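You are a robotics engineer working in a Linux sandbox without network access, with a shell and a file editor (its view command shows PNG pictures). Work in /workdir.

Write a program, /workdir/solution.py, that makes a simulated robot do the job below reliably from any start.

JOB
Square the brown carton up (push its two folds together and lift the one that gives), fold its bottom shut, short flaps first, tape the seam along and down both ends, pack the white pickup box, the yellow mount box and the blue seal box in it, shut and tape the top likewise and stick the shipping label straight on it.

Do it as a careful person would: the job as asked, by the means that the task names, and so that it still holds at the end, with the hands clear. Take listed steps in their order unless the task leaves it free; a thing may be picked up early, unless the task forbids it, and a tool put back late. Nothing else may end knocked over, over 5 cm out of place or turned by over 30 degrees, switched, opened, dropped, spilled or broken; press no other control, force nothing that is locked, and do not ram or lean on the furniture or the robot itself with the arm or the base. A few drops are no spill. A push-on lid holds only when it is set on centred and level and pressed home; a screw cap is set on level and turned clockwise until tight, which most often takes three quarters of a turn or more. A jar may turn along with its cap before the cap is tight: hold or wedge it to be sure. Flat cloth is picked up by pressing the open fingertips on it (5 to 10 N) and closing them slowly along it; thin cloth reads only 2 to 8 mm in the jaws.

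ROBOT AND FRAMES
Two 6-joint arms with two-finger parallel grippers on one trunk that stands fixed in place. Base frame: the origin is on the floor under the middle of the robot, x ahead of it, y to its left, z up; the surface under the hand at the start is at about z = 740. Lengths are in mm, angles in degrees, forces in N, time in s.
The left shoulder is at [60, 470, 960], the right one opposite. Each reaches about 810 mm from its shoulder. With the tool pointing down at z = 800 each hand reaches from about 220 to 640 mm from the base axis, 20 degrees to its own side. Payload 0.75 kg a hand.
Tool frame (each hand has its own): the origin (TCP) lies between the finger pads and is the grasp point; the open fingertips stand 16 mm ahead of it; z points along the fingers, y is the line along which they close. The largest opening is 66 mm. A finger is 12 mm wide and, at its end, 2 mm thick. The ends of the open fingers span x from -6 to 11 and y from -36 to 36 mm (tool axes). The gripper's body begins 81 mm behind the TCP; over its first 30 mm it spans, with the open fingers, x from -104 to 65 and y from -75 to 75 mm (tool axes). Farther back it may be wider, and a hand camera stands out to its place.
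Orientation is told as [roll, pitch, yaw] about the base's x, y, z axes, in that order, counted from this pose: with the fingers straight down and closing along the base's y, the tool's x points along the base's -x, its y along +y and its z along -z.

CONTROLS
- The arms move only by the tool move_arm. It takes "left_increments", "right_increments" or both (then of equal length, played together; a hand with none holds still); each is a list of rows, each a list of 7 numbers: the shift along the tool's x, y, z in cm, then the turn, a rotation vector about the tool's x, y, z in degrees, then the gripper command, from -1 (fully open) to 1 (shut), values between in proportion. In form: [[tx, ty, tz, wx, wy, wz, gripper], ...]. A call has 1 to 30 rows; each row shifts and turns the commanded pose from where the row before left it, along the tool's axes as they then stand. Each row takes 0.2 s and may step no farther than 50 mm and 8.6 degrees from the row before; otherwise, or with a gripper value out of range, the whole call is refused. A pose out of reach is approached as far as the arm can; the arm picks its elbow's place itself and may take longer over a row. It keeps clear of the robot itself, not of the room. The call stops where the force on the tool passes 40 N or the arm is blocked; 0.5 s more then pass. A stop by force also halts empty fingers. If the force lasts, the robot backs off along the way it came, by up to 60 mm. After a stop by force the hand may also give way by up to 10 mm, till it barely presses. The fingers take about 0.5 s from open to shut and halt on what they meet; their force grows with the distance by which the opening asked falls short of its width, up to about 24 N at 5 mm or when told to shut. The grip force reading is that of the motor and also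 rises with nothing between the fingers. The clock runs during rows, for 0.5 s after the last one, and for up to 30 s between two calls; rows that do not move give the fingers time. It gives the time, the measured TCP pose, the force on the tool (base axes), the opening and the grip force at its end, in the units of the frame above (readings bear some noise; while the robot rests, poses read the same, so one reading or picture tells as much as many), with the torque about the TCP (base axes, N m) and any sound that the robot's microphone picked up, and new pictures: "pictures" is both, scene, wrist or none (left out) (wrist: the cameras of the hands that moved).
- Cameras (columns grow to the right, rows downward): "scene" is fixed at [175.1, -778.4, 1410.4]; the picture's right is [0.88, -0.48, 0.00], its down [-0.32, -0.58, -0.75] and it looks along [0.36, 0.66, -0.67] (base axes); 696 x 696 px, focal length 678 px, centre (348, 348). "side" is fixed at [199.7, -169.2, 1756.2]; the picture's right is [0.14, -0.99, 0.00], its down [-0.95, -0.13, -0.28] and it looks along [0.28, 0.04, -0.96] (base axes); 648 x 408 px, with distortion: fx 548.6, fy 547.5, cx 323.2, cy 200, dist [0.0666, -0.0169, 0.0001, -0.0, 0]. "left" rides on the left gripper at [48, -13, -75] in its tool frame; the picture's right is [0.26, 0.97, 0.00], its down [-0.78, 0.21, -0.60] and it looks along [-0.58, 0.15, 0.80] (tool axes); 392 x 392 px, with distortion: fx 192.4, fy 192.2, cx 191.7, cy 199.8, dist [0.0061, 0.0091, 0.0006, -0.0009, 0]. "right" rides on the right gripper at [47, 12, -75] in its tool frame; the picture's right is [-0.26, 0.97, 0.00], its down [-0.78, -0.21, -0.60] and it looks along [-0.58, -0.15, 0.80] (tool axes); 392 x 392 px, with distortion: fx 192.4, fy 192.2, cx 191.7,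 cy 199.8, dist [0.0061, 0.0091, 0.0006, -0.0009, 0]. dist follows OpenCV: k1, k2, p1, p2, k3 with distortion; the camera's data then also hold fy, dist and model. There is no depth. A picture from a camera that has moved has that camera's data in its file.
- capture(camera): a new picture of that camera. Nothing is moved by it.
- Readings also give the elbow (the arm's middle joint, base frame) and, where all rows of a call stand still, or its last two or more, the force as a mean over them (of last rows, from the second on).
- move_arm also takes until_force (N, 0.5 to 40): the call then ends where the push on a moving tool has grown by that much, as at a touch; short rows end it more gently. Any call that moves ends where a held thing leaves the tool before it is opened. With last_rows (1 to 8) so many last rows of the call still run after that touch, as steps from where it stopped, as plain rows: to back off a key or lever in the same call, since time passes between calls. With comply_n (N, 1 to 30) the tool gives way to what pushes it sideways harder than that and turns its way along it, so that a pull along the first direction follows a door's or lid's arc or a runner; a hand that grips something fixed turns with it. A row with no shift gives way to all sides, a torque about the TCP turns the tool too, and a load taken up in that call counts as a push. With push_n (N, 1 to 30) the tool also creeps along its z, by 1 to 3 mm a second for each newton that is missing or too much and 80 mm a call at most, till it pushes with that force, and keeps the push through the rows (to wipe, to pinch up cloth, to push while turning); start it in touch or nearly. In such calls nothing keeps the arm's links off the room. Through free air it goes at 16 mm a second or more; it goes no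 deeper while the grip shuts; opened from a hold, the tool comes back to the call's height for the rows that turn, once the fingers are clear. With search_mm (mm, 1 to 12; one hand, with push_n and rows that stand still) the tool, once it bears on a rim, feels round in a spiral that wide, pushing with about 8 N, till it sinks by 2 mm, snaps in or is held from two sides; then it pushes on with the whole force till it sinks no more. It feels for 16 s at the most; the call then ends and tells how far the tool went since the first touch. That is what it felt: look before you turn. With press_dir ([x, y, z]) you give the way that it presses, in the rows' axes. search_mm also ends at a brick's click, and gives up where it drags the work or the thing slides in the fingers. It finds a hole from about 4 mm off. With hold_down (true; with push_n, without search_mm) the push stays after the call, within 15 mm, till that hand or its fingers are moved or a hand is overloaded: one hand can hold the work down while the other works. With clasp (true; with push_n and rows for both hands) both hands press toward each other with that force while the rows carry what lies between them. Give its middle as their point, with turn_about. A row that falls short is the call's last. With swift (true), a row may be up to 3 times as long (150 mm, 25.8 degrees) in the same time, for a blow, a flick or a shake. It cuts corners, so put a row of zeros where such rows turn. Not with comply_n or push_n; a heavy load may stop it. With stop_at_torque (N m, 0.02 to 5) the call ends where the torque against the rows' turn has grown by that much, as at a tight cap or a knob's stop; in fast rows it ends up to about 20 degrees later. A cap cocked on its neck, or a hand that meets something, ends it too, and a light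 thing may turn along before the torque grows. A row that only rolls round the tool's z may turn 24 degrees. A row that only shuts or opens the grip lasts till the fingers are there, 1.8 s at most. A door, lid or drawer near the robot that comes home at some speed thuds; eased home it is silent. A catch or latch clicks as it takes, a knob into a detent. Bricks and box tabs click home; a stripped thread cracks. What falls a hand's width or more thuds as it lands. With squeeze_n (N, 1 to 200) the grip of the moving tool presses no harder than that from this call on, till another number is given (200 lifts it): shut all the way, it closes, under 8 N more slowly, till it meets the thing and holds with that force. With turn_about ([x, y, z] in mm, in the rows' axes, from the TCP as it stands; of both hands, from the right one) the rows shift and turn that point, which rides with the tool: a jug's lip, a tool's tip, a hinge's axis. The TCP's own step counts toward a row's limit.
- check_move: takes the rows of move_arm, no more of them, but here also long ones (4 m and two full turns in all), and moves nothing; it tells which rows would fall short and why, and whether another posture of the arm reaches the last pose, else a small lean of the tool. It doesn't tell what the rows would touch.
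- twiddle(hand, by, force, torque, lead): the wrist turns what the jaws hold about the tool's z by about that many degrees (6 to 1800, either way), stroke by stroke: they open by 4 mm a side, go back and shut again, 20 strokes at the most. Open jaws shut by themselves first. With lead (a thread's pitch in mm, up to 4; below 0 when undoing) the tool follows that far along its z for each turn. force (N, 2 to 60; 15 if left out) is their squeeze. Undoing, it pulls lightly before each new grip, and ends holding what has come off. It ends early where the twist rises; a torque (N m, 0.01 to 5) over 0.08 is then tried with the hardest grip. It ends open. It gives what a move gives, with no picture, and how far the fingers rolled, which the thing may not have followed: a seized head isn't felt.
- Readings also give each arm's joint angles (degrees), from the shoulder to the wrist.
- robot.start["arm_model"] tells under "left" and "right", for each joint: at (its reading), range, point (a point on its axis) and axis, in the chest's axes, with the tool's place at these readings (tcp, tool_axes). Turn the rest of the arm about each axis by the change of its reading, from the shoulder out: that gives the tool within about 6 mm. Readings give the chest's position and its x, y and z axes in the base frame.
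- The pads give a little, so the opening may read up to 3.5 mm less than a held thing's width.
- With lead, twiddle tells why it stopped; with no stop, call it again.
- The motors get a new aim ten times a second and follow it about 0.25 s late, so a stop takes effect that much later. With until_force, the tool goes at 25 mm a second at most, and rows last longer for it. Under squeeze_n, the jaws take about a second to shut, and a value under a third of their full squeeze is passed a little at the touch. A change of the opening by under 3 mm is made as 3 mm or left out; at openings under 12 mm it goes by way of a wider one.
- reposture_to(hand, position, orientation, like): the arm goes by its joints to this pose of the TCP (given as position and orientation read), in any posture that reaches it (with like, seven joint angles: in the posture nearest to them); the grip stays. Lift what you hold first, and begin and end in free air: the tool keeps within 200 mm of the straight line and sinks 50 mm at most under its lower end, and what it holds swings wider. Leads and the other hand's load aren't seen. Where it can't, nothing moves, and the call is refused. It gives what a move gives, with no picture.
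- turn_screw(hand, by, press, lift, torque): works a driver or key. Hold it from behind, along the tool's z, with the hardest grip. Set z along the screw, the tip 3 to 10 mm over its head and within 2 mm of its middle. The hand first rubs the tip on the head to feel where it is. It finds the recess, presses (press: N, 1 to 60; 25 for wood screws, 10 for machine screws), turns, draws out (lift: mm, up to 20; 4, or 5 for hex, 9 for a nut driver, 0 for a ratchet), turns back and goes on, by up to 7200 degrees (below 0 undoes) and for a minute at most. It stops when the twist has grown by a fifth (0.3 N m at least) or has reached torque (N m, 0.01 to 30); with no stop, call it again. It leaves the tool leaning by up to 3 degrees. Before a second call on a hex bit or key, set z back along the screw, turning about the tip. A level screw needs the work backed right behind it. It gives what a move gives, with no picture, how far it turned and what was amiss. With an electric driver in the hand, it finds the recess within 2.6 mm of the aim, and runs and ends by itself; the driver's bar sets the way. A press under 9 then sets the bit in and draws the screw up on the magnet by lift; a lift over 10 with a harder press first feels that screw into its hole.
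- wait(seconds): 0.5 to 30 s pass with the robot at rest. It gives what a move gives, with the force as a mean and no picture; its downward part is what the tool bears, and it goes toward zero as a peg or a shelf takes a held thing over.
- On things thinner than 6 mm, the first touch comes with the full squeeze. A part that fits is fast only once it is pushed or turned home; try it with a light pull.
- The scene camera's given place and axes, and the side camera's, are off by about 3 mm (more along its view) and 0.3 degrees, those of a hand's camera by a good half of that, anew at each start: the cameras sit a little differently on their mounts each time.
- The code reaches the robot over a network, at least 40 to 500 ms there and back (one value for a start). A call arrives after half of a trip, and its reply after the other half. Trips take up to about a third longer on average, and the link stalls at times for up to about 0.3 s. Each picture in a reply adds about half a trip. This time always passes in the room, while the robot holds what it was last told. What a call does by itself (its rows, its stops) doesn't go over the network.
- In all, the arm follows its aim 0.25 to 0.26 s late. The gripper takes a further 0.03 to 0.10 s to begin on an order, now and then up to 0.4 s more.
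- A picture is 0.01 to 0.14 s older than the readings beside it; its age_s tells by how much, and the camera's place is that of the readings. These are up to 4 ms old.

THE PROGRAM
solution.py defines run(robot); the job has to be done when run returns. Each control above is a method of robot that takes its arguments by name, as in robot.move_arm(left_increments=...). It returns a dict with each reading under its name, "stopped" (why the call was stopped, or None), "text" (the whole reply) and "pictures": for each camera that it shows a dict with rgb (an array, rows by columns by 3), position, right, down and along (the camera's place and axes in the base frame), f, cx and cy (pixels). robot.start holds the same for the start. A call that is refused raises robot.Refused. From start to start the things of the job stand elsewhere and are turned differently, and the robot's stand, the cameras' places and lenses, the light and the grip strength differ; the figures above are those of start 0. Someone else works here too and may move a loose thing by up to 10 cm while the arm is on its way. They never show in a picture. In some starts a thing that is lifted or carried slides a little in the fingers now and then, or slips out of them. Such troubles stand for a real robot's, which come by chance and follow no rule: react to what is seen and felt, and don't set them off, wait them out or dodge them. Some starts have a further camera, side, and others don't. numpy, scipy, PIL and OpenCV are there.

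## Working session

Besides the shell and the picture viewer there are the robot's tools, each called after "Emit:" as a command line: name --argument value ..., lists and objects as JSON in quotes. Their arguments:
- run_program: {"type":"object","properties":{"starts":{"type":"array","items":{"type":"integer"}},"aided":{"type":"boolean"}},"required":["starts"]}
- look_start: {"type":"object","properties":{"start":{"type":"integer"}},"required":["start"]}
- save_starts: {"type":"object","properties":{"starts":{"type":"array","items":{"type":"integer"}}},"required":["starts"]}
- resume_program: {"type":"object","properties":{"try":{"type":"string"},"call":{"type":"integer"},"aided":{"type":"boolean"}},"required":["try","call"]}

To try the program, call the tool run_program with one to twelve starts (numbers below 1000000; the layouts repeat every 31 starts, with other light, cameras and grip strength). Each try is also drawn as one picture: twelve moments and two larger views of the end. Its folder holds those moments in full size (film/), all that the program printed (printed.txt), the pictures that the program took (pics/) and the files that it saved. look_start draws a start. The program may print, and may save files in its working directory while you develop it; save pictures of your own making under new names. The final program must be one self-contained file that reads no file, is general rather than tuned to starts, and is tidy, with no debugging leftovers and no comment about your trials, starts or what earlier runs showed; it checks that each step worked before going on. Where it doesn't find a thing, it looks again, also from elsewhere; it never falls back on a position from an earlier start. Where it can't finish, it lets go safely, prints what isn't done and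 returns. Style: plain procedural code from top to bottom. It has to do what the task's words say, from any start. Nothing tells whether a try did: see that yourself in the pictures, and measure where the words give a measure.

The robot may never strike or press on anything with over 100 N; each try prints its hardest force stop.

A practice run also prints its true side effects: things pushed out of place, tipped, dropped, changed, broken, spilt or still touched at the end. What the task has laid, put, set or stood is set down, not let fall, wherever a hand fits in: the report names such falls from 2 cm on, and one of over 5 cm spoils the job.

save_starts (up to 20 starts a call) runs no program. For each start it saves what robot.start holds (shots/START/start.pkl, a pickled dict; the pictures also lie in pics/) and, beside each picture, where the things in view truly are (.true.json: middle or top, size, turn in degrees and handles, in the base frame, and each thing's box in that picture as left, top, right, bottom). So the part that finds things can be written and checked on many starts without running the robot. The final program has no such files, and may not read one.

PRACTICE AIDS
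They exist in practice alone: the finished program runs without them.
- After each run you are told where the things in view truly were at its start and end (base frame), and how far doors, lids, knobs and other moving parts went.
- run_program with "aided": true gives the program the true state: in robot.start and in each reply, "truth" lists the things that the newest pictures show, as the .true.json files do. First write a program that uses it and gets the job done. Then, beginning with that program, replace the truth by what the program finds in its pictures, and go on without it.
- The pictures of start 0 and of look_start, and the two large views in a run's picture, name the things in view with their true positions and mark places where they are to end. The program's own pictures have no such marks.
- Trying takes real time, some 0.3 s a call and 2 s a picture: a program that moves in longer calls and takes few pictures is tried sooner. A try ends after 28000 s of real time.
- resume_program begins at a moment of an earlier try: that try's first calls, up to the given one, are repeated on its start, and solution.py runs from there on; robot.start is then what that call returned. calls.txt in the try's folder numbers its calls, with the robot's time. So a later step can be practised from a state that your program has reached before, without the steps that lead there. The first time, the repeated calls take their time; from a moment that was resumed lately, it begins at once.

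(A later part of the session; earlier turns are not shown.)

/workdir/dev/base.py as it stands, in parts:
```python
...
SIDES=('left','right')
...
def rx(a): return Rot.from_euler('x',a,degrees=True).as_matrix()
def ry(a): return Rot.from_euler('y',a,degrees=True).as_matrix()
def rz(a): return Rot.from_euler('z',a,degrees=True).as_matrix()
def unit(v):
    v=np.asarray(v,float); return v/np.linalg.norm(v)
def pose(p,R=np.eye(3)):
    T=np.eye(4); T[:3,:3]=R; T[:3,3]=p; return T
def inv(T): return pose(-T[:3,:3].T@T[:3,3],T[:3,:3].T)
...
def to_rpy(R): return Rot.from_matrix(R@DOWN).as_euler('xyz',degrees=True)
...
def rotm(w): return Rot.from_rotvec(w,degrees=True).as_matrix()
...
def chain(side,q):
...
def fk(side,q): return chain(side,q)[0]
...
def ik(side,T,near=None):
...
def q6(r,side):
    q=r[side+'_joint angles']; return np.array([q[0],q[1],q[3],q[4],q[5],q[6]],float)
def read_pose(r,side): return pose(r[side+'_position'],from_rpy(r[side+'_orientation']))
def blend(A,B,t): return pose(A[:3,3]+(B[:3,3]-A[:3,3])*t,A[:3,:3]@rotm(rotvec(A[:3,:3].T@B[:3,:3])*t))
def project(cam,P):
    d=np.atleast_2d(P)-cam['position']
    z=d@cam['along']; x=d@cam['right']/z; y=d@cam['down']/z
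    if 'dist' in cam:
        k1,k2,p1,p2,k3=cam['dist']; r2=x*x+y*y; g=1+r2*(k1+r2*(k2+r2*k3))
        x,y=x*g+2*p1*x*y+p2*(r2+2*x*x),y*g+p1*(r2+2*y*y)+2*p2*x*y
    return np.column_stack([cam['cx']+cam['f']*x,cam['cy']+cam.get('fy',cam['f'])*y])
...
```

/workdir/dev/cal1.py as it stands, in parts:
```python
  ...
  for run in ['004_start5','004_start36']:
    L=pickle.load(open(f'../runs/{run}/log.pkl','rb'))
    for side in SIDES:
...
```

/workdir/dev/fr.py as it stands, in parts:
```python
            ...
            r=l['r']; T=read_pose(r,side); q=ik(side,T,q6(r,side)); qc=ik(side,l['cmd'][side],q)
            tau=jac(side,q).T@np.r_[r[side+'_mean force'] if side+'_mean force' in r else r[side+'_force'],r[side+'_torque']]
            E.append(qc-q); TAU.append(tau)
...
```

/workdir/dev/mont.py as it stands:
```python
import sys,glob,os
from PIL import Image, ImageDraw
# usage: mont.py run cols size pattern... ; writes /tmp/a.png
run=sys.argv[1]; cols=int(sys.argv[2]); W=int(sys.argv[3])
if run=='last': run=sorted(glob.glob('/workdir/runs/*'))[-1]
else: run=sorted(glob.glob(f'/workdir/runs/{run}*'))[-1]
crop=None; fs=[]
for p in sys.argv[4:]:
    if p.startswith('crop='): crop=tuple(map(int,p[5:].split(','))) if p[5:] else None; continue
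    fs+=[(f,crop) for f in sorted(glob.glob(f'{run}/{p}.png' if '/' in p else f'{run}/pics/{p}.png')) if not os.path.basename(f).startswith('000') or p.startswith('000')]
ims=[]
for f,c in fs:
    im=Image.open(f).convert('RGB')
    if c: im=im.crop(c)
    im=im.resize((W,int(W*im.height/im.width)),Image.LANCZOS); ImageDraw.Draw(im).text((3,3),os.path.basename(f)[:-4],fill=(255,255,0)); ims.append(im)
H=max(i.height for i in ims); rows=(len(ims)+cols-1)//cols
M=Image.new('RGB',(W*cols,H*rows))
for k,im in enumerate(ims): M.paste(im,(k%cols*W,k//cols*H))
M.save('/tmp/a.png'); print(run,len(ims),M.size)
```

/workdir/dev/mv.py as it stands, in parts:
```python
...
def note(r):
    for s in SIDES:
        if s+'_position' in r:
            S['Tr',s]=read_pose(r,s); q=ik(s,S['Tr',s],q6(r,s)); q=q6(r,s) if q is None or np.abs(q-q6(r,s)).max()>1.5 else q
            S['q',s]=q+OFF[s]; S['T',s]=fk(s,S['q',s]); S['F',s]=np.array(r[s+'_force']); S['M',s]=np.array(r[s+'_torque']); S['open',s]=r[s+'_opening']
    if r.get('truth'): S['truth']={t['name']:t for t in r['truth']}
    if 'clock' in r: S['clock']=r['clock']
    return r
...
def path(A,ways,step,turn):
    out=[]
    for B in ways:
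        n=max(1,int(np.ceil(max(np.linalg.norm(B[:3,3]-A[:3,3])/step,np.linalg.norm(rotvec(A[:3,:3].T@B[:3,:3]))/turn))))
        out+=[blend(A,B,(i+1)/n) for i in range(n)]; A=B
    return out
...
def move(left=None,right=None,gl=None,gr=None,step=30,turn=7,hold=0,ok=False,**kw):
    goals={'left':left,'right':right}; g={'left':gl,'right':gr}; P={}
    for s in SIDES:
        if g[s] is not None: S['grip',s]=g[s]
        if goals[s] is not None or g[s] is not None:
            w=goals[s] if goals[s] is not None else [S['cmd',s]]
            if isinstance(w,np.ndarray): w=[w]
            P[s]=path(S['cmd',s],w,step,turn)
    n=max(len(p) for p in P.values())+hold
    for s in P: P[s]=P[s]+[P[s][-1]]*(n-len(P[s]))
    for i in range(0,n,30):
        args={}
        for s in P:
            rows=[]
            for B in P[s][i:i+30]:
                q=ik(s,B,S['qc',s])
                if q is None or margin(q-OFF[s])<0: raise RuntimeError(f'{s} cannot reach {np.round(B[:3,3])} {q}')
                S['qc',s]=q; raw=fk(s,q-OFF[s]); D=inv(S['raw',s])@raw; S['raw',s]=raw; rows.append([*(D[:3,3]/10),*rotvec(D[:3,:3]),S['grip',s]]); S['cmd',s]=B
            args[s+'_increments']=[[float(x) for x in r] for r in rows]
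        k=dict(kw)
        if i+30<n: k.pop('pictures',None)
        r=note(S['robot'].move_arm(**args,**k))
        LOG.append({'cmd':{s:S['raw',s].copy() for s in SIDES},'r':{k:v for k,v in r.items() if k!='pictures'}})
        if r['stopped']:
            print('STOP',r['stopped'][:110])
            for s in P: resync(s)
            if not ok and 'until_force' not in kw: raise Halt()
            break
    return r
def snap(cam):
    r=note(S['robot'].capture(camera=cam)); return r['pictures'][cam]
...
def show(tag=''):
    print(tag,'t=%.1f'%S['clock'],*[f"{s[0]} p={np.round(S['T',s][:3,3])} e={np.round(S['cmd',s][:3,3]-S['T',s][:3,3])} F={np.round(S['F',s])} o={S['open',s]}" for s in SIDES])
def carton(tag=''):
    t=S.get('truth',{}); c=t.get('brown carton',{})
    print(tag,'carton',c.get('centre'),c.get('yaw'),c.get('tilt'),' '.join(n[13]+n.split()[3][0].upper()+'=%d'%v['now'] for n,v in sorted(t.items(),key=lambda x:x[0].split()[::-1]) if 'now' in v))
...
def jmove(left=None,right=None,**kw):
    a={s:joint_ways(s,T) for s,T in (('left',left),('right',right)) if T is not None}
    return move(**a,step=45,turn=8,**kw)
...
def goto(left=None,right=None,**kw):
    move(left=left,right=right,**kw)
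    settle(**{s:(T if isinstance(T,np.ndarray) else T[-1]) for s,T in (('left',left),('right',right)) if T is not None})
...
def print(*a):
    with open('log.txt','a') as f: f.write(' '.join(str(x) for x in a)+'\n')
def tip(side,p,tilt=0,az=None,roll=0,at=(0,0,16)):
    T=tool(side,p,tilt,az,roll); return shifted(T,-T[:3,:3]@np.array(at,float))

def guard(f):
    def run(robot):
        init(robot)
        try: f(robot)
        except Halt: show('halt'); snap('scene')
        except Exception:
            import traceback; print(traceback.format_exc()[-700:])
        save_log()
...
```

```bash
cd /workdir; dev/l; python3 dev/mont.py last 5 300 crop=150,200,550,550 '*scene'
```

```text
/workdir/runs/008_start5
[ 455.         -313.04771623  762.51144741]
 t=8.2 l p=[430.  59. 784.] e=[-2.  4. -8.] F=[ 2. -1.  4.] o=0.0 r p=[ 455. -312.  792.] e=[-3. -3. -5.] F=[3. 0. 4.] o=66.0
down t=9.9 l p=[430.  58. 760.] e=[-0. -0. -8.] F=[-10.  10.  11.] o=0.0 r p=[ 457. -312.  769.] e=[-2. -1. -9.] F=[-4. -3. 15.] o=66.0
touch t=11.8 l p=[434.  52. 760.] e=[-4. -4. -8.] F=[-10.  11.   9.] o=0.0 r p=[ 459. -312.  769.] e=[-4.  6. -9.] F=[-13.  -8.  19.] o=66.0
 t=13.0 l p=[435.  52. 760.] e=[-5. -3. -8.] F=[-10.  12.  12.] o=0.0 r p=[ 458. -310.  769.] e=[-3.  9. -3.] F=[-9. -6.  6.] o=66.0
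 carton None None None bB=0 fB=0 lB=0 rB=0 bT=0 lT=0 rT=0 bW=178 lW=2 rW=2
 t=14.8 l p=[435.  51. 760.] e=[-5. -3. -8.] F=[-9. 10.  9.] o=0.0 r p=[ 458. -303.  769.] e=[-3.  7. -3.] F=[-8. -5.  5.] o=66.0
 carton None None None bB=0 fB=0 lB=0 rB=0 bT=0 lT=0 rT=0 bW=178 lW=2 rW=2
10 t=17.0 l p=[435.  51. 760.] e=[-5. -2. -8.] F=[-8.  8.  9.] o=0.0 r p=[ 451. -299.  779.] e=[ 4.  6. 12.] F=[-1. -2. -8.] o=66.0
 carton None None None bB=0 fB=0 lB=0 rB=0 bT=0 lT=0 rT=0 bW=178 lW=2 rW=2
20 t=19.1 l p=[436.  51. 760.] e=[-6. -2. -8.] F=[-6.  8.  9.] o=0.0 r p=[ 454. -297.  802.] e=[ 1. 11. 12.] F=[-0. -4. -8.] o=66.0
 carton None None None bB=0 fB=0 lB=0 rB=0 bT=0 fT=0 lT=0 rT=0 bW=178 lW=2 rW=2
30 t=21.2 l p=[439.  54. 760.] e=[-9. -5. -8.] F=[-4.  8.  8.] o=0.0 r p=[ 457. -291.  825.] e=[-2. 16. 11.] F=[ 1. -6. -6.] o=66.0
 carton None None None bB=0 fB=0 lB=0 rB=0 bT=0 fT=0 lT=0 rT=0 bW=178 lW=2 rW=2
45 t=23.4 l p=[446.  59. 760.] e=[-16. -11.  -8.] F=[-4.  9. 10.] o=0.0 r p=[ 462. -278.  854.] e=[-7. 27. 11.] F=[-1. -9. -6.] o=66.0
 carton None None None bB=0 fB=0 lB=0 rB=0 bT=0 fT=0 lT=0 rT=0 bW=178 lW=2 rW=2
60 t=25.7 l p=[454.  67. 760.] e=[-24. -19.  -8.] F=[-1. 12. 11.] o=0.0 r p=[ 472. -263.  879.] e=[-17.  42.   9.] F=[ -2. -16.  -2.] o=66.0
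 carton None None None bB=0 fB=0 lB=0 rB=0 bT=0 fT=0 lT=0 rT=0 bW=178 lW=2 rW=2
75 t=28.0 l p=[455.  69. 760.] e=[-25. -20.  -8.] F=[-1. 12. 10.] o=0.0 r p=[ 474. -220.  906.] e=[-19.  32.  -5.] F=[-10. -17.   6.] o=66.0
 carton None None None bB=0 fB=0 lB=0 rB=0 bT=0 fT=0 lT=0 rT=0 bW=178 lW=2 rW=2
90 t=30.3 l p=[462.  76. 760.] e=[-32. -27.  -8.] F=[-0. 15. 12.] o=0.0 r p=[ 489. -202.  916.] e=[-34.  51.  -9.] F=[ -8. -25.  11.] o=66.0
 carton None None None bB=0 fB=0 lB=0 rB=0 bT=0 fT=0 lT=0 rT=0 bW=178 lW=2 rW=2
/workdir/runs/008_start5 10 (1500, 524)
```

View /tmp/a.png

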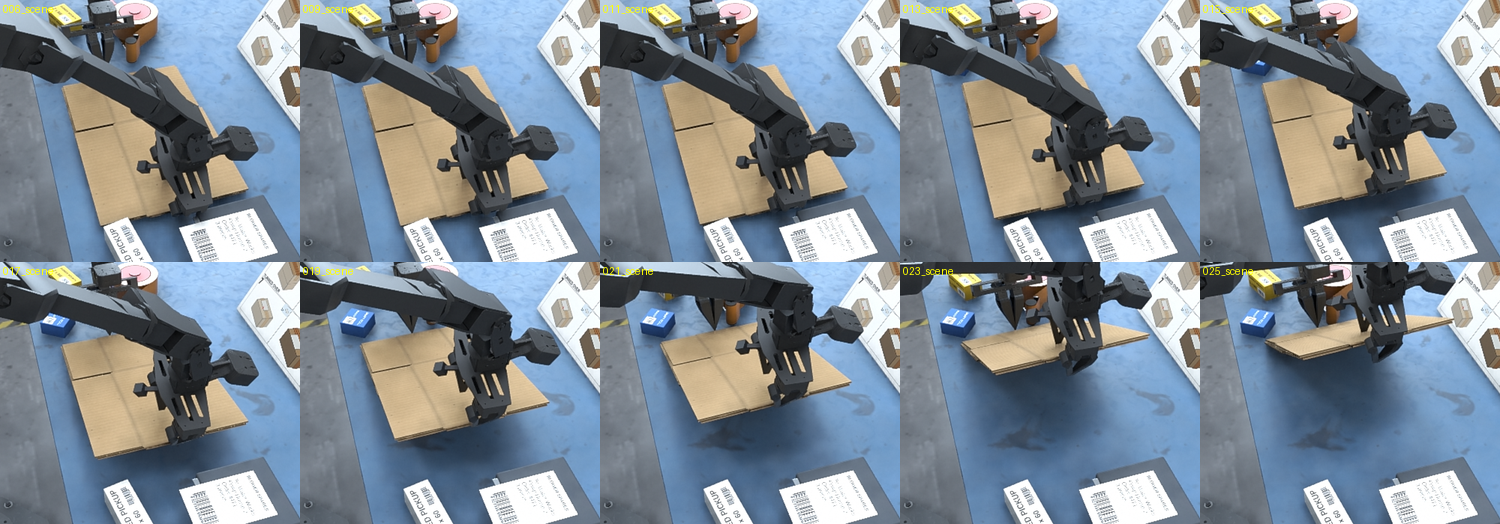

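```bash
cd /workdir
cat > solution.py <<'EOF'
import sys; sys.path.insert(0,'/workdir/dev')
from mv import *
@guard
def run(robot):
    L=lambda y,z,t=17:tip('left',[445,y,z],t,-90,90,at=(0,-33,16))
    R=lambda y,z,t=7:tip('right',[455,y,z],t,90,90,at=(0,-33,16))
    jmove(left=L(42,830),right=R(-342,860),gl=-1,gr=-1)
    goto(left=L(42,765),right=R(-342,770)); show()
    move(left=L(42,740),right=R(-342,745),step=8); show('down')
    for d in (20,35,50,60):
        move(left=L(42-d,741),right=R(-342+d,748),step=5); show(d); snap('scene'); carton()
    for z in (765,785,810):
        move(right=R(-342+d,z),step=5); show(z); snap('scene'); carton()
EOF
```

```text
(no output)
```

Emit:
run_program --starts '[5]' --aided true

```text
start 5: the program ran to its end; ended at 21 s after 12 calls; force stops 1, the hardest at 40 N; side effects: pack carton is still touched; pack carton right is still touched; pack carton back is still touched; pack gun is still touched; picture: runs/009_start5/film.png
truly, at the start (base frame, mm): white pickup box middle [364.0, -401.0, 757.0], turned 100.0 degrees; brown carton inside top [415.0, -75.0, 818.0], turned -90.0 degrees; yellow mount box middle [383.0, 258.0, 760.0], turned -71.0 degrees; blue seal box middle [341.0, 111.0, 755.0], turned -126.0 degrees; shipping label middle [490.0, -450.0, 815.0], turned -90.0 degrees; brown carton left bottom flap middle [375.0, -40.0, 748.0], turned to 0.0 degrees (shut 90.0, open 0.0); brown carton back bottom flap middle [371.0, -225.0, 751.0], turned to 0.0 degrees (shut 90.0, open 0.0); brown carton front bottom flap middle [371.0, -75.0, 742.0], turned to 0.0 degrees (shut 90.0, open 0.0); brown carton right bottom flap middle [375.0, -260.0, 744.0], turned to -0.0 degrees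 (shut 90.0, open 0.0); brown carton left wall middle [460.0, -40.0, 748.0], turned to 2.0 degrees (shut 90.0, open 0.0); brown carton back wall middle [460.0, -225.0, 751.0], turned to 178.0 degrees (shut 90.0, open 0.0); brown carton right wall middle [460.0, -260.0, 744.0], turned to 2.0 degrees (shut 90.0, open 0.0); red tape gun middle [524.0, 231.0, 769.0], turned -80.0 degrees; brown carton left top flap middle [545.0, -40.0, 748.0], turned to 0.0 degrees (shut 90.0, open 0.0); brown carton back top flap middle [549.0, -225.0, 751.0], turned to 0.0 degrees (shut 90.0, open 0.0); brown carton right top flap middle [545.0, -260.0, 744.0], turned to -0.0 degrees (shut 90.0, open 0.0)
truly, at the end (base frame, mm): white pickup box middle [364.0, -401.0, 757.0], turned 100.0 degrees; brown carton inside top [438.0, -78.0, 822.0], turned -93.0 degrees; yellow mount box middle [383.0, 258.0, 760.0], turned -71.0 degrees; blue seal box middle [341.0, 111.0, 755.0], turned -126.0 degrees; shipping label middle [490.0, -450.0, 815.0], turned -90.0 degrees; brown carton right wall middle [474.0, -262.0, 742.0], turned to 2.0 degrees (shut 90.0, open 0.0); brown carton left wall middle [484.0, -43.0, 753.0], turned to 2.0 degrees (shut 90.0, open 0.0); brown carton back wall middle [476.0, -227.0, 750.0], turned to 178.0 degrees (shut 90.0, open 0.0); brown carton left bottom flap middle [400.0, -39.0, 753.0], turned to 0.0 degrees (shut 90.0, open 0.0); brown carton right bottom flap middle [390.0, -258.0, 742.0], turned to 0.0 degrees (shut 90.0, open 0.0); brown carton right top flap middle [559.0, -266.0, 742.0], turned to 0.0 degrees (shut 90.0, open 0.0); brown carton left top flap middle [569.0, -46.0, 753.0], turned to 0.0 degrees (shut 90.0, open 0.0); brown carton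 front bottom flap middle [394.0, -73.0, 746.0], turned to -0.0 degrees (shut 90.0, open 0.0); brown carton back bottom flap middle [387.0, -223.0, 750.0], turned to 0.0 degrees (shut 90.0, open 0.0); brown carton back top flap middle [565.0, -231.0, 749.0], turned to 0.0 degrees (shut 90.0, open 0.0); brown carton front top flap middle [572.0, -81.0, 746.0], turned to 0.0 degrees (shut 90.0, open 0.0)
truly, parts that move: brown carton left bottom flap turns from 90 (shut) to 0 (open) degrees: 0 at the start, 0 to 0 on the way, 0 at the end; brown carton back bottom flap turns from 90 (shut) to 0 (open) degrees: 0 at the start, 0 to 0 on the way, 0 at the end; brown carton front bottom flap turns from 90 (shut) to 0 (open) degrees: 0 at the start, 0 to 0 on the way, -0 at the end; brown carton right bottom flap turns from 90 (shut) to 0 (open) degrees: -0 at the start, -0 to -0 on the way, 0 at the end; brown carton left wall turns from 90 (shut) to 0 (open) degrees: 2 at the start, 2 to 2 on the way, 2 at the end; brown carton back wall turns from 90 (shut) to 0 (open) degrees: 178 at the start, 178 to 178 on the way, 178 at the end; brown carton right wall turns from 90 (shut) to 0 (open) degrees: 2 at the start, 2 to 2 on the way, 2 at the end; brown carton left top flap turns from 90 (shut) to 0 (open) degrees: 0 at the start, 0 to 0 on the way, 0 at the end
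```

```bash
cd /workdir; dev/l; python3 dev/mont.py last 4 330 crop=150,130,550,500 '*scene'
```

```text
/workdir/runs/009_start5
 t=13.2 l p=[444.  15. 790.] e=[-0.  4. -7.] F=[ 3. -2.  2.] o=66.0 r p=[ 454. -311.  788.] e=[-1. -4. -3.] F=[-3. -1.  2.] o=66.0
down t=14.6 l p=[444.  15. 768.] e=[ 1.  0. -3.] F=[-10.  10.   4.] o=66.0 r p=[ 456. -311.  769.] e=[-1. -1. -4.] F=[-1. -1.  5.] o=66.0
20 t=16.3 l p=[454.   5. 768.] e=[ -9. -10.  -2.] F=[-17.  20.   6.] o=66.0 r p=[ 458. -304.  768.] e=[-3. 13. -0.] F=[-10. -10.   5.] o=66.0
 carton None None None bB=0 fB=0 lB=0 rB=0 bT=0 fT=0 lT=0 rT=0 bW=178 lW=2 rW=2
35 t=18.2 l p=[466.   3. 768.] e=[-21. -23.  -2.] F=[-18.  29.  11.] o=66.0 r p=[ 462. -305.  769.] e=[-7. 29. -1.] F=[-10. -16.   5.] o=66.0
 carton None None None bB=0 fB=0 lB=0 rB=0 bT=0 fT=0 lT=0 rT=0 bW=178 lW=2 rW=2
STOP stopped in row 4 (left hand): the force on the tool passed its limit at 40 N (the readings are from after the 
halt t=20.3 l p=[476.   3. 767.] e=[0. 0. 0.] F=[ 2. -3.  1.] o=66.0 r p=[ 468. -306.  769.] e=[0. 0. 0.] F=[4. 1. 2.] o=66.0
/workdir/runs/009_start5 3 (1320, 305)
```

View /tmp/a.png

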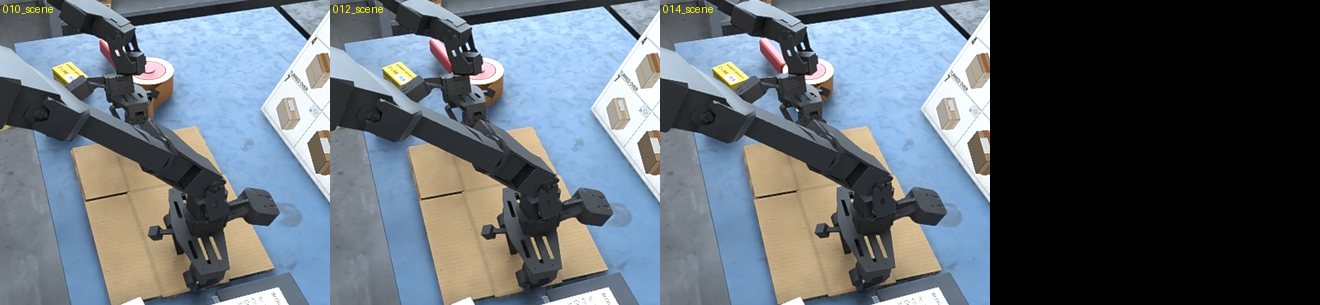

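```bash
cd /workdir
cat > solution.py <<'EOF'
import sys; sys.path.insert(0,'/workdir/dev')
from mv import *
@guard
def run(robot):
    L=lambda y,z,t=35:tip('left',[435,y,z],t,-90,90)
    R=lambda y,z,t=3:tip('right',[455,y,z],t,90,90,at=(0,-33,16))
    jmove(left=L(42,830),right=R(-342,860),gl=1,gr=-1)
    goto(left=L(42,765),right=R(-342,770)); show()
    move(left=L(42,739),right=R(-342,749),step=8); show('down')
    for d in (15,30,40):
        move(left=L(42-d*.8,738),right=R(-342+d*1.2,752),step=5); show(d); snap('side'); carton()
    for z in (765,780,795,810):
        move(right=R(-342+d*1.2,z,3+(z-750)/8),step=5); show(z); snap('scene'); carton()
EOF
```

```text
(no output)
```

Emit:
run_program --starts '[5]' --aided true

```text
start 5: the program ran to its end; ended at 11 s after 2 calls; force stops 0; side effects: none; picture: runs/010_start5/film.png
truly, at the start (base frame, mm): white pickup box middle [364.0, -401.0, 757.0], turned 100.0 degrees; brown carton inside top [415.0, -75.0, 818.0], turned -90.0 degrees; yellow mount box middle [383.0, 258.0, 760.0], turned -71.0 degrees; blue seal box middle [341.0, 111.0, 755.0], turned -126.0 degrees; shipping label middle [490.0, -450.0, 815.0], turned -90.0 degrees; brown carton left bottom flap middle [375.0, -40.0, 748.0], turned to 0.0 degrees (shut 90.0, open 0.0); brown carton back bottom flap middle [371.0, -225.0, 751.0], turned to 0.0 degrees (shut 90.0, open 0.0); brown carton front bottom flap middle [371.0, -75.0, 742.0], turned to 0.0 degrees (shut 90.0, open 0.0); brown carton right bottom flap middle [375.0, -260.0, 744.0], turned to -0.0 degrees (shut 90.0, open 0.0); brown carton left wall middle [460.0, -40.0, 748.0], turned to 2.0 degrees (shut 90.0, open 0.0); brown carton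 back wall middle [460.0, -225.0, 751.0], turned to 178.0 degrees (shut 90.0, open 0.0); brown carton right wall middle [460.0, -260.0, 744.0], turned to 2.0 degrees (shut 90.0, open 0.0); red tape gun middle [524.0, 231.0, 769.0], turned -80.0 degrees; brown carton left top flap middle [545.0, -40.0, 748.0], turned to 0.0 degrees (shut 90.0, open 0.0); brown carton back top flap middle [549.0, -225.0, 751.0], turned to 0.0 degrees (shut 90.0, open 0.0); brown carton right top flap middle [545.0, -260.0, 744.0], turned to -0.0 degrees (shut 90.0, open 0.0)
truly, at the end (base frame, mm): white pickup box middle [364.0, -401.0, 757.0], turned 100.0 degrees; brown carton inside top [415.0, -75.0, 818.0], turned -90.0 degrees; yellow mount box middle [383.0, 258.0, 760.0], turned -71.0 degrees; blue seal box middle [341.0, 111.0, 755.0], turned -126.0 degrees; shipping label middle [490.0, -450.0, 815.0], turned -90.0 degrees; brown carton left wall middle [460.0, -40.0, 748.0], turned to 2.0 degrees (shut 90.0, open 0.0); brown carton right wall middle [460.0, -260.0, 744.0], turned to 2.0 degrees (shut 90.0, open 0.0); brown carton left bottom flap middle [375.0, -40.0, 748.0], turned to 0.0 degrees (shut 90.0, open 0.0); brown carton back wall middle [460.0, -225.0, 751.0], turned to 178.0 degrees (shut 90.0, open 0.0); brown carton right top flap middle [545.0, -260.0, 744.0], turned to -0.0 degrees (shut 90.0, open 0.0); brown carton right bottom flap middle [375.0, -260.0, 744.0], turned to -0.0 degrees (shut 90.0, open 0.0); brown carton left top flap middle [545.0, -40.0, 748.0], turned to 0.0 degrees (shut 90.0, open 0.0); brown carton back top flap middle [549.0, -225.0, 751.0], turned to 0.0 degrees (shut 90.0, open 0.0); brown carton back bottom flap middle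 [371.0, -225.0, 751.0], turned to 0.0 degrees (shut 90.0, open 0.0); brown carton front bottom flap middle [371.0, -75.0, 742.0], turned to 0.0 degrees (shut 90.0, open 0.0); label feeder middle [516.0, -450.0, 777.0], turned -90.0 degrees
truly, parts that move: brown carton left bottom flap turns from 90 (shut) to 0 (open) degrees: 0 at the start, 0 to 0 on the way, 0 at the end; brown carton back bottom flap turns from 90 (shut) to 0 (open) degrees: 0 at the start, 0 to 0 on the way, 0 at the end; brown carton front bottom flap turns from 90 (shut) to 0 (open) degrees: 0 at the start, 0 to 0 on the way, 0 at the end; brown carton right bottom flap turns from 90 (shut) to 0 (open) degrees: -0 at the start, -0 to -0 on the way, -0 at the end; brown carton left wall turns from 90 (shut) to 0 (open) degrees: 2 at the start, 2 to 2 on the way, 2 at the end; brown carton back wall turns from 90 (shut) to 0 (open) degrees: 178 at the start, 178 to 178 on the way, 178 at the end; brown carton right wall turns from 90 (shut) to 0 (open) degrees: 2 at the start, 2 to 2 on the way, 2 at the end; brown carton left top flap turns from 90 (shut) to 0 (open) degrees: 0 at the start, 0 to 0 on the way, 0 at the end
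```

```bash
cd /workdir; dev/l; python3 dev/mont.py last 4 330 crop=150,130,550,500 '*scene'
```

```text
/workdir/runs/010_start5
v.py", line 98, in run
    try: f(robot)
         ~^^^^^^^
  File "solution.py", line 8, in run
    goto(left=L(42,765),right=R(-342,770)); show()
    ~~~~^^^^^^^^^^^^^^^^^^^^^^^^^^^^^^^^^^
  File "/workdir/dev/mv.py", line 87, in goto
    move(left=left,right=right,**kw)
    ~~~~^^^^^^^^^^^^^^^^^^^^^^^^^^^^
  File "/workdir/dev/mv.py", line 42, in move
    if q is None or margin(q-OFF[s])<0: raise RuntimeError(f'{s} cannot reach {np.round(B[:3,3])} {q}')
                                        ^^^^^^^^^^^^^^^^^^^^^^^^^^^^^^^^^^^^^^^^^^^^^^^^^^^^^^^^^^^^^^^
RuntimeError: left cannot reach [435.  51. 778.] [  39.0562953    44.18058872   85.5212124    48.11810123   36.74343189
 -177.05773146]
Traceback (most recent call last):
  File "/workdir/dev/mont.py", line 16, in <module>
    H=max(i.height for i in ims); rows=(len(ims)+cols-1)//cols
ValueError: max() iterable argument is empty
```

View /tmp/a.png

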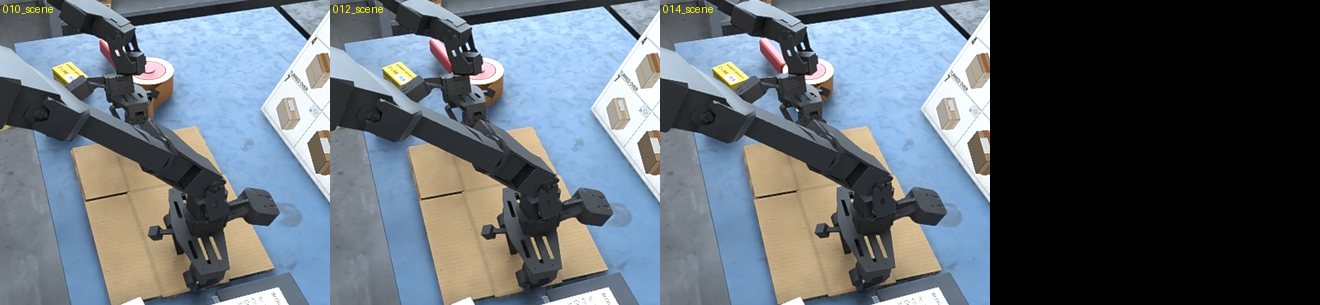

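```bash
cd /workdir; cat > dev/dry.py <<'EOF'
# dry run of solution.py against an ideal arm: dry.py START | dry.py RUNPREFIX CALL
import sys,os,glob,importlib.util
sys.path.insert(0,'/workdir/dev')
from base import *
class Mock:
    class Refused(Exception): pass
    def __init__(s,st):
        s.start=st; s.T={k:read_pose(st,k) for k in SIDES}; s.q={k:q6(st,k) for k in SIDES}; s.o={k:st[k+'_opening'] for k in SIDES}; s.t=0
    def rep(s):
        r={'stopped':None,'clock':s.t,'text':'','pictures':s.start.get('pictures',{}),'truth':s.start.get('truth')}
        for k in SIDES:
            q=s.q[k]; r.update({k+'_position':list(s.T[k][:3,3]),k+'_orientation':list(to_rpy(s.T[k][:3,:3])),k+'_joint angles':[q[0],q[1],0,*q[2:]],k+'_force':[0,0,0],k+'_mean force':[0,0,0],k+'_torque':[0,0,0],k+'_opening':s.o[k],k+'_gripper_force':0})
        return r
    def move_arm(s,**kw):
        for k in SIDES:
            for row in kw.get(k+'_increments') or []:
                assert np.linalg.norm(row[:3])<=5.001 and (np.linalg.norm(row[3:6])<=8.6 or np.hypot(row[3],row[4])<1e-6),row
                s.T[k]=s.T[k]@pose(np.array(row[:3])*10,rotm(row[3:6])); s.q[k]=ik(k,s.T[k],s.q[k]); s.o[k]=33*(1-row[6])
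        s.t+=0.8+0.2*max(len(kw.get(k+'_increments') or []) for k in SIDES); return s.rep()
    def capture(s,camera): return {'pictures':{camera:None},'truth':s.start.get('truth')}
    def wait(s,seconds): return s.rep()
if len(sys.argv)==2: st=pickle.load(open(f'/workdir/shots/{sys.argv[1]}/start.pkl','rb'))
else:
    L=pickle.load(open(sorted(glob.glob(f'/workdir/runs/{sys.argv[1]}*'))[-1]+'/log.pkl','rb')); c=int(sys.argv[2]); st=L[-1]['r'] if c<0 else [l for l in L if l.get('call')==c][0]['r']
os.makedirs('/tmp/dry',exist_ok=True); os.chdir('/tmp/dry'); open('log.txt','w')
sp=importlib.util.spec_from_file_location('sol','/workdir/solution.py'); m=importlib.util.module_from_spec(sp); sp.loader.exec_module(m)
R=Mock(st); m.run(R); t=open('log.txt').read()
print('DRY',t[t.find('ERROR'):][-500:] if 'ERROR' in t else 'ok %.0f s'%R.t)
EOF
sed -i "s/import traceback; print(traceback.format_exc()\[-700:\])/import traceback,sys; tb=traceback.extract_tb(sys.exc_info()[2]); print('ERROR',[(f.name,f.lineno) for f in tb[1:]],repr(sys.exc_info()[1]))/" dev/mv.py
sed -i "s/tip('left',\[435,y,z\],t,-90,90)/tip('left',[425,y,z],t,-90,-90)/" solution.py; python3 dev/dry.py 5
```

```text
DRY ok 17 s
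```

Emit:
run_program --starts '[5]' --aided true

```text
start 5: the program ran to its end; ended at 21 s after 18 calls; force stops 0; side effects: pack carton is still touched; picture: runs/011_start5/film.png
truly, at the start (base frame, mm): white pickup box middle [364.0, -401.0, 757.0], turned 100.0 degrees; brown carton inside top [415.0, -75.0, 818.0], turned -90.0 degrees; yellow mount box middle [383.0, 258.0, 760.0], turned -71.0 degrees; blue seal box middle [341.0, 111.0, 755.0], turned -126.0 degrees; shipping label middle [490.0, -450.0, 815.0], turned -90.0 degrees; brown carton left bottom flap middle [375.0, -40.0, 748.0], turned to 0.0 degrees (shut 90.0, open 0.0); brown carton back bottom flap middle [371.0, -225.0, 751.0], turned to 0.0 degrees (shut 90.0, open 0.0); brown carton front bottom flap middle [371.0, -75.0, 742.0], turned to 0.0 degrees (shut 90.0, open 0.0); brown carton right bottom flap middle [375.0, -260.0, 744.0], turned to -0.0 degrees (shut 90.0, open 0.0); brown carton left wall middle [460.0, -40.0, 748.0], turned to 2.0 degrees (shut 90.0, open 0.0); brown carton back wall middle [460.0, -225.0, 751.0], turned to 178.0 degrees (shut 90.0, open 0.0); brown carton right wall middle [460.0, -260.0, 744.0], turned to 2.0 degrees (shut 90.0, open 0.0); red tape gun middle [524.0, 231.0, 769.0], turned -80.0 degrees; brown carton left top flap middle [545.0, -40.0, 748.0], turned to 0.0 degrees (shut 90.0, open 0.0); brown carton back top flap middle [549.0, -225.0, 751.0], turned to 0.0 degrees (shut 90.0, open 0.0); brown carton right top flap middle [545.0, -260.0, 744.0], turned to -0.0 degrees (shut 90.0, open 0.0)
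truly, at the end (base frame, mm): white pickup box middle [364.0, -408.0, 757.0], turned 98.0 degrees; brown carton inside top [423.0, -96.0, 822.0], turned -89.0 degrees; yellow mount box middle [383.0, 258.0, 760.0], turned -71.0 degrees; blue seal box middle [341.0, 111.0, 755.0], turned -126.0 degrees; shipping label middle [490.0, -450.0, 815.0], turned -90.0 degrees; brown carton back wall middle [471.0, -242.0, 750.0], turned to 178.0 degrees (shut 90.0, open 0.0); brown carton right wall middle [472.0, -277.0, 742.0], turned to 2.0 degrees (shut 90.0, open 0.0); brown carton left wall middle [467.0, -57.0, 753.0], turned to 2.0 degrees (shut 90.0, open 0.0); brown carton left bottom flap middle [382.0, -59.0, 753.0], turned to 0.0 degrees (shut 90.0, open 0.0); brown carton back bottom flap middle [382.0, -244.0, 750.0], turned to -0.0 degrees (shut 90.0, open 0.0); brown carton right bottom flap middle [387.0, -279.0, 742.0], turned to 0.0 degrees (shut 90.0, open 0.0); brown carton back top flap middle [560.0, -240.0, 750.0], turned to 0.0 degrees (shut 90.0, open 0.0); brown carton front bottom flap middle [379.0, -94.0, 745.0], turned to -0.0 degrees (shut 90.0, open 0.0); brown carton left top flap middle [552.0, -55.0, 753.0], turned to 0.0 degrees (shut 90.0, open 0.0); brown carton front top flap middle [556.0, -90.0, 745.0], turned to -0.0 degrees (shut 90.0, open 0.0); label feeder middle [516.0, -450.0, 777.0], turned -90.0 degrees
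truly, parts that move: brown carton left bottom flap turns from 90 (shut) to 0 (open) degrees: 0 at the start, 0 to 0 on the way, 0 at the end; brown carton back bottom flap turns from 90 (shut) to 0 (open) degrees: 0 at the start, 0 to 0 on the way, -0 at the end; brown carton front bottom flap turns from 90 (shut) to 0 (open) degrees: 0 at the start, 0 to 0 on the way, -0 at the end; brown carton right bottom flap turns from 90 (shut) to 0 (open) degrees: -0 at the start, -0 to -0 on the way, 0 at the end; brown carton left wall turns from 90 (shut) to 0 (open) degrees: 2 at the start, 2 to 2 on the way, 2 at the end; brown carton back wall turns from 90 (shut) to 0 (open) degrees: 178 at the start, 178 to 178 on the way, 178 at the end; brown carton right wall turns from 90 (shut) to 0 (open) degrees: 2 at the start, 2 to 2 on the way, 2 at the end; brown carton left top flap turns from 90 (shut) to 0 (open) degrees: 0 at the start, 0 to 0 on the way, 0 at the end
```

```bash
cd /workdir; dev/l; python3 dev/mont.py last 4 330 crop=150,130,550,500 '*scene'
```

```text
/workdir/runs/011_start5
 t=5.3 l p=[426.  50. 778.] e=[-3.  3. -7.] F=[1. 1. 3.] o=0.0 r p=[ 455. -309.  787.] e=[-3. -3. -5.] F=[3. 1. 4.] o=66.0
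down t=6.8 l p=[424.  51. 756.] e=[ 1.  0. -4.] F=[-8.  7.  6.] o=0.0 r p=[ 455. -309.  770.] e=[-0. -1. -4.] F=[-4. -2.  5.] o=66.0
15 t=8.4 l p=[428.  43. 756.] e=[-3. -4. -4.] F=[-13.  14.  10.] o=0.0 r p=[ 457. -302.  771.] e=[-2. 10. -1.] F=[-10.  -9.   4.] o=66.0
 carton None None None bB=0 fB=0 lB=0 rB=0 bT=0 lT=0 rT=0 bW=178 lW=2 rW=2
30 t=10.5 l p=[433.  35. 756.] e=[-8. -8. -5.] F=[-8. 13. 10.] o=0.0 r p=[ 457. -280.  772.] e=[-2.  6. -3.] F=[-9. -6.  3.] o=66.0
 carton None None None bB=0 fB=0 lB=0 rB=0 bT=0 fT=0 lT=0 rT=0 bW=178 lW=2 rW=2
40 t=12.5 l p=[436.  29. 755.] e=[-11. -10.  -4.] F=[-11.  15.   9.] o=0.0 r p=[ 458. -270.  773.] e=[-3.  8. -3.] F=[-8. -7.  6.] o=66.0
 carton None None None bB=0 fB=0 lB=0 rB=0 bT=0 fT=0 lT=0 rT=0 bW=178 lW=2 rW=2
765 t=14.4 l p=[435.  28. 756.] e=[-10.  -9.  -5.] F=[-7. 11.  6.] o=0.0 r p=[ 454. -262.  776.] e=[ 1. -0.  8.] F=[10.  6. -6.] o=66.0
 carton None None None bB=0 fB=0 lB=0 rB=0 bT=0 fT=0 lT=0 bW=178 lW=2 rW=2
780 t=16.4 l p=[433.  24. 756.] e=[-8. -5. -5.] F=[-3.  7.  6.] o=0.0 r p=[ 455. -261.  793.] e=[ 0. -2.  7.] F=[10.  6. -6.] o=66.0
 carton None None None bB=0 fB=0 lB=0 rB=0 bT=0 fT=0 lT=0 bW=178 lW=2 rW=2
795 t=18.5 l p=[433.  24. 756.] e=[-8. -5. -5.] F=[-3.  6.  6.] o=0.0 r p=[ 455. -262.  809.] e=[-0. -1.  7.] F=[11.  5. -6.] o=66.0
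 carton None None None bB=0 fB=0 lB=0 rB=0 bT=0 fT=0 lT=0 bW=178 lW=2 rW=2
810 t=20.5 l p=[433.  24. 756.] e=[-8. -5. -5.] F=[-2.  6.  6.] o=0.0 r p=[ 455. -263.  825.] e=[-0. -1.  7.] F=[10.  5. -6.] o=66.0
 carton None None None bB=0 fB=0 lB=0 rB=0 bT=0 fT=0 lT=0 bW=178 lW=2 rW=2
/workdir/runs/011_start5 4 (1320, 305)
```

```bash
cd /workdir
cat > dev/vis.py <<'EOF'
from base import *
from scipy.optimize import least_squares
from scipy.ndimage import map_coordinates, gaussian_filter
TABLE=740.0
CARD=3.5; LONG=220.; SHORT=150.; HALF={'front':50.5,'back':50.5,'left':47.,'right':47.}; FLAP=75.
CUBE=np.array([[i,j,k] for i in (0,1) for j in (0,1) for k in (0,1)],float)
EDGES=[(a,b) for a in range(8) for b in range(a) if np.abs(CUBE[a]-CUBE[b]).sum()==1]
def apply(T,P): return np.asarray(P,float)@T[:3,:3].T+T[:3,3]
def block(lo,hi,T=np.eye(4)):
    lo=np.array(lo,float); return apply(T,lo+CUBE*(np.array(hi,float)-lo))
def wall_frames(angle):
    """carton frame: origin on the hinge of the left fold, x along the front wall, y to the top flaps, z into the carton"""
    c,s=np.cos(np.radians(angle)),np.sin(np.radians(angle))
    a=np.array([0,0,0.]); b=np.array([LONG,0,0]); d=SHORT*np.array([c,0,s])
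    return {'front':(pose(a),LONG),'right':(pose(b,ry(-angle)),SHORT),'back':(pose(b+d,ry(180)),LONG),'left':(pose(d,ry(180-angle)),SHORT)}
def carton_blocks(angle,flaps=None):
    out={}
    for name,(F,n) in wall_frames(angle).items():
        h=HALF[name]; out[name]=block([0,-h,-CARD],[n,h,0],F)
        for end,s in (('bottom',-1),('top',1)):
            a=(flaps or {}).get((name,end),0)
            out[name,end]=block([3,0,-CARD],[n-3,s*FLAP,0],F@pose([0,s*h,0],rx(s*a)))
    return out
def finger_mask(cam,opening,T):
    m=np.zeros(cam['rgb'].shape[:2],np.uint8); o=opening/2; c=dict(cam); c.pop('dist',None)
    for s in (-1,1):
        P=[[x,s*(o+y),z] for z,xs,ys in ((17,(-7,11),(-1,4)),(-20,(-21,20),(-1,20)),(-50,(-34,31),(-1,28)),(-62,(-30,30),(-1,28))) for x in xs for y in ys]
        P=apply(T,P); P=P[(P-cam['position'])@cam['along']>6]
        cv2.fillConvexPoly(m,cv2.convexHull(np.clip(project(c,P),-3000,3000).astype(np.int32)),1)
    return cv2.dilate(m,np.ones((9,9),np.uint8))>0
def brownness(rgb):
    f=gaussian_filter(rgb.astype(np.float32),(0.6,0.6,0)); return np.clip((f[...,0]-f[...,2])/(f.sum(2)+40)/0.14,-1,1)
def outline(cam,blocks,gap=5.0):
    """points on the edges of the blocks that lie on their common silhouette, with the outward normals in the picture"""
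    h,w=cam['rgb'].shape[:2]; m=np.zeros((h*2,w*2),np.uint8); P=[];D=[];K=[]
    for k,B in enumerate(blocks):
        if ((B-cam['position'])@cam['along']).min()<15: continue
        pts=[]
        for a,b in EDGES:
            n=np.linalg.norm(B[a]-B[b]); t=(np.arange(int(n/gap))+0.5)/max(1,int(n/gap)); p=B[a]+t[:,None]*(B[b]-B[a])
            if n>2*gap: P.append(p); D.append(np.tile((B[b]-B[a])/n,(len(p),1))); K+=[k]*len(p)
        c=dict(cam); c.pop('dist',None)
        cv2.fillConvexPoly(m,cv2.convexHull(np.round(np.clip((project(c,B)*2-0.5)*8,-1e5,1e5)).astype(np.int32)),1,shift=3)
    if not P: return np.zeros((0,3)),np.zeros((0,2)),np.zeros(0,int)
    P=np.vstack(P);D=np.vstack(D);K=np.array(K)
    px=project(c,P); d=project(c,P+D)-px; d/=np.linalg.norm(d,axis=1)[:,None]+1e-9; n=np.c_[d[:,1],-d[:,0]]
    at=lambda q:map_coordinates(m,[q[:,1]*2-0.5,q[:,0]*2-0.5],order=0,mode='constant',cval=1)
    a,b=at(px+0.8*n)|at(px+4*n),at(px-0.8*n)|at(px-4*n); keep=a!=b
    return P[keep],(n*np.where(a>b,-1,1)[:,None])[keep],K[keep]
def find_edges(cam,score,P,n,reach,blind=None,least=0.2):
    px=project(cam,P); s=np.arange(-reach,reach+.01,0.25); Q=px[:,None]+s[None,:,None]*n[:,None]
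    v=map_coordinates(score,[Q[...,1]-0.5,Q[...,0]-0.5],order=1,mode='nearest'); g=-np.gradient(v,axis=1)*4
    g=gaussian_filter(g,(0,2)); k=(g*(1-0.3*np.abs(s)/reach)).argmax(1); e=px+s[k][:,None]*n; h,w=score.shape
    ok=(g[np.arange(len(k)),k]>least)&(e>3).all(1)&(e<[w-3,h-3]).all(1)&(k>0)&(k<len(s)-1)
    if blind is not None: i=np.clip(e.astype(int),0,[w-1,h-1]); ok&=~blind[i[:,1],i[:,0]]
    return e,ok
def carried(cam,D):
    c=dict(cam); c['position']=apply(D,cam['position'])
    for k in ('right','down','along'): c[k]=D[:3,:3]@cam[k]
    return c
EOF
cat > dev/cal3.py <<'EOF'
from vis import *
np.set_printoptions(precision=2,suppress=True,linewidth=170)
def grav(side,q):
    T,p,a=chain(side,q)
    ms=[(0.8,(p[1]+p[2])/2,1),(0.35,p[2]*0.6+p[3]*0.4,2),(0.4,p[2]*0.2+p[3]*0.8,3),(0.2,p[3]+T[:3,2]*40,4),(0.7,T[:3,3]+T[:3,:3]@[-15,0,-90],5)]
    return np.array([sum(np.cross((c-p[i])/1000,[0,0,-9.81*m])@a[i] for m,c,k in ms if k>=i) for i in range(6)])
def views(run):
    V=[]
    for l in pickle.load(open(f'/workdir/runs/{run}/log.pkl','rb')):
        if 'pic' not in l: continue
        s=l['side']; T=read_pose(l['r'],s); q=ik(s,T,q6(l['r'],s))
        V.append(dict(side=s,cam=l['pic'],T=T,q=q,g=grav(s,q),e=ik(s,l['cmd'][s],q)-q,score=brownness(l['pic']['rgb']),blind=finger_mask(l['pic'],l['r'][s+'_opening'],T)))
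    return V
def true_cam(v,x,mode):
    k=0 if v['side']=='left' else 1
    dq=x[k*6:k*6+6].copy()
    if 'c' in mode: dq+=x[27:33]*(v['g']-[0,7.5,4,0,0.3,0])
    if 'p' in mode: dq+=x[33:39]*np.tanh(v['g']/0.03)*[0,0,0,1,1,1]
    if 'f' in mode: dq+=x[39:45]*np.tanh(v['e']/0.1)
    T=fk(v['side'],v['q']+dq)
    if 'm' in mode: m=x[15+k*6:21+k*6]; T=T@pose([48,0,-75])@pose(m[:3],rotm(m[3:]))@pose([-48,0,75])
    return carried(v['cam'],T@inv(v['T']))
def solve(V,c0,mode,x=None,reaches=(22,12,6,3,2.5),fix=False):
    blocks=list(carton_blocks(2).values())
    if x is None: x=np.zeros(45)
    C=lambda x:pose([c0[0]+x[12],c0[1]+x[13],TABLE+CARD],rz(c0[2]+x[14]))
    sd=np.r_[[4]*12,[0.3,0.3,0.1] if fix else [20,20,5],[1.5,1.5,1.5,.15,.15,.15]*2,[1]*18]
    for reach in reaches:
        obs=[]
        for v in V:
            cam=carried(true_cam(v,x,mode),inv(C(x))); P,n,_=outline(cam,blocks); e,ok=find_edges(cam,v['score'],P,n,reach,v['blind'])
            obs.append((v,P[ok],n[ok],e[ok]))
        f=lambda x:np.concatenate([((project(true_cam(v,x,mode),apply(C(x),P))-e)*n).sum(1) for v,P,n,e in obs]+[x/sd*2])
        sol=least_squares(f,x,loss='soft_l1',f_scale=0.6,max_nfev=12); x=sol.x
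    return x,np.median(np.abs(sol.fun)),np.percentile(np.abs(sol.fun),90),obs,C(x)
if __name__=='__main__':
  for run in ['004_start5','004_start36']:
    V=views(run); x=None
    for mode in ['','m','mc','mcp','mcpf']:
        x,r,r9,obs,C=solve(V,(460,35,-90),mode,x,(22,12,6,3,2.5) if x is None else (3,2.5))
        print(run,mode,'res %.2f %.2f'%(r,r9),x[:6],x[6:12],'carton',x[12:15])
        if mode=='mcpf': print('  mount',x[15:27],'\n  c',x[27:33],'p',x[33:39],'f',x[39:45])
EOF
cd dev; time python3 cal3.py
```

```text
004_start5  res 0.30 1.34 [ 0.02 -0.47  0.79 -0.45 -0.04 -1.63] [-1.04  0.22 -0.    4.55  0.03 -1.36] carton [-3.42  5.12  0.1 ]
004_start5 m res 0.17 0.74 [-0.06 -0.05  0.24 -0.4   0.06 -2.  ] [-1.3   0.02  0.13  4.6  -0.14 -1.85] carton [-2.48  4.26  0.08]
004_start5 mc res 0.14 0.69 [ 0.21 -0.45  0.67 -0.38 -0.05 -1.91] [-1.25 -0.26  0.7   4.65 -0.21 -1.78] carton [-5.31  2.79 -0.02]
004_start5 mcp res 0.06 0.68 [ 0.23 -0.49  0.7  -0.38  0.14 -1.92] [-1.21 -0.24  0.72  4.6  -0.04 -1.71] carton [-5.61  2.68 -0.04]
004_start5 mcpf res 0.04 0.54 [ 0.27 -0.56  0.76 -0.36  0.16 -1.91] [-1.17 -0.25  0.76  4.59 -0.02 -1.66] carton [-6.02  2.56 -0.05]
  mount [ 1.38  1.52  0.77  0.1  -0.12 -0.    2.15 -2.67 -0.03  0.02 -0.09  0.  ] 
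  c [-0.    0.07 -0.03  0.19 -0.03  0.06] p [-0.    0.   -0.   -0.01 -0.21 -0.06] f [ 0.03 -0.01 -0.01  0.01 -0.   -0.04]
004_start36  res 0.25 0.98 [ 0.25  0.22  0.11 -0.34  0.07 -2.28] [-1.51  0.1   0.22  4.85 -0.17 -1.47] carton [-2.94  2.22 -0.41]
004_start36 m res 0.15 0.67 [ 0.2   0.08  0.22 -0.35  0.09 -2.05] [-1.41  0.04  0.15  4.74 -0.16 -1.58] carton [-2.36  2.77 -0.15]
004_start36 mc res 0.08 0.58 [ 0.41 -0.35  0.67 -0.32 -0.   -1.92] [-1.32 -0.25  0.66  4.73 -0.23 -1.5 ] carton [-4.77  1.68 -0.18]
004_start36 mcp res 0.04 0.53 [ 0.43 -0.39  0.7  -0.32  0.11 -1.9 ] [-1.29 -0.27  0.71  4.7  -0.14 -1.47] carton [-5.01  1.55 -0.18]
004_start36 mcpf res 0.04 0.53 [ 0.43 -0.4   0.69 -0.31  0.13 -1.94] [-1.33 -0.28  0.7   4.7  -0.1  -1.5 ] carton [-4.63  1.28 -0.21]
  mount [-1.96 -0.34  2.73  0.04 -0.06  0.   -1.88 -0.69 -0.13 -0.09  0.22  0.  ] 
  c [-0.    0.05 -0.02  0.23 -0.01 -0.19] p [-0.   -0.    0.   -0.02 -0.15 -0.01] f [ 0.01 -0.01 -0.01 -0.02  0.01 -0.04]
real	0m37.382s
user	0m48.629s
sys	0m0.388s
```

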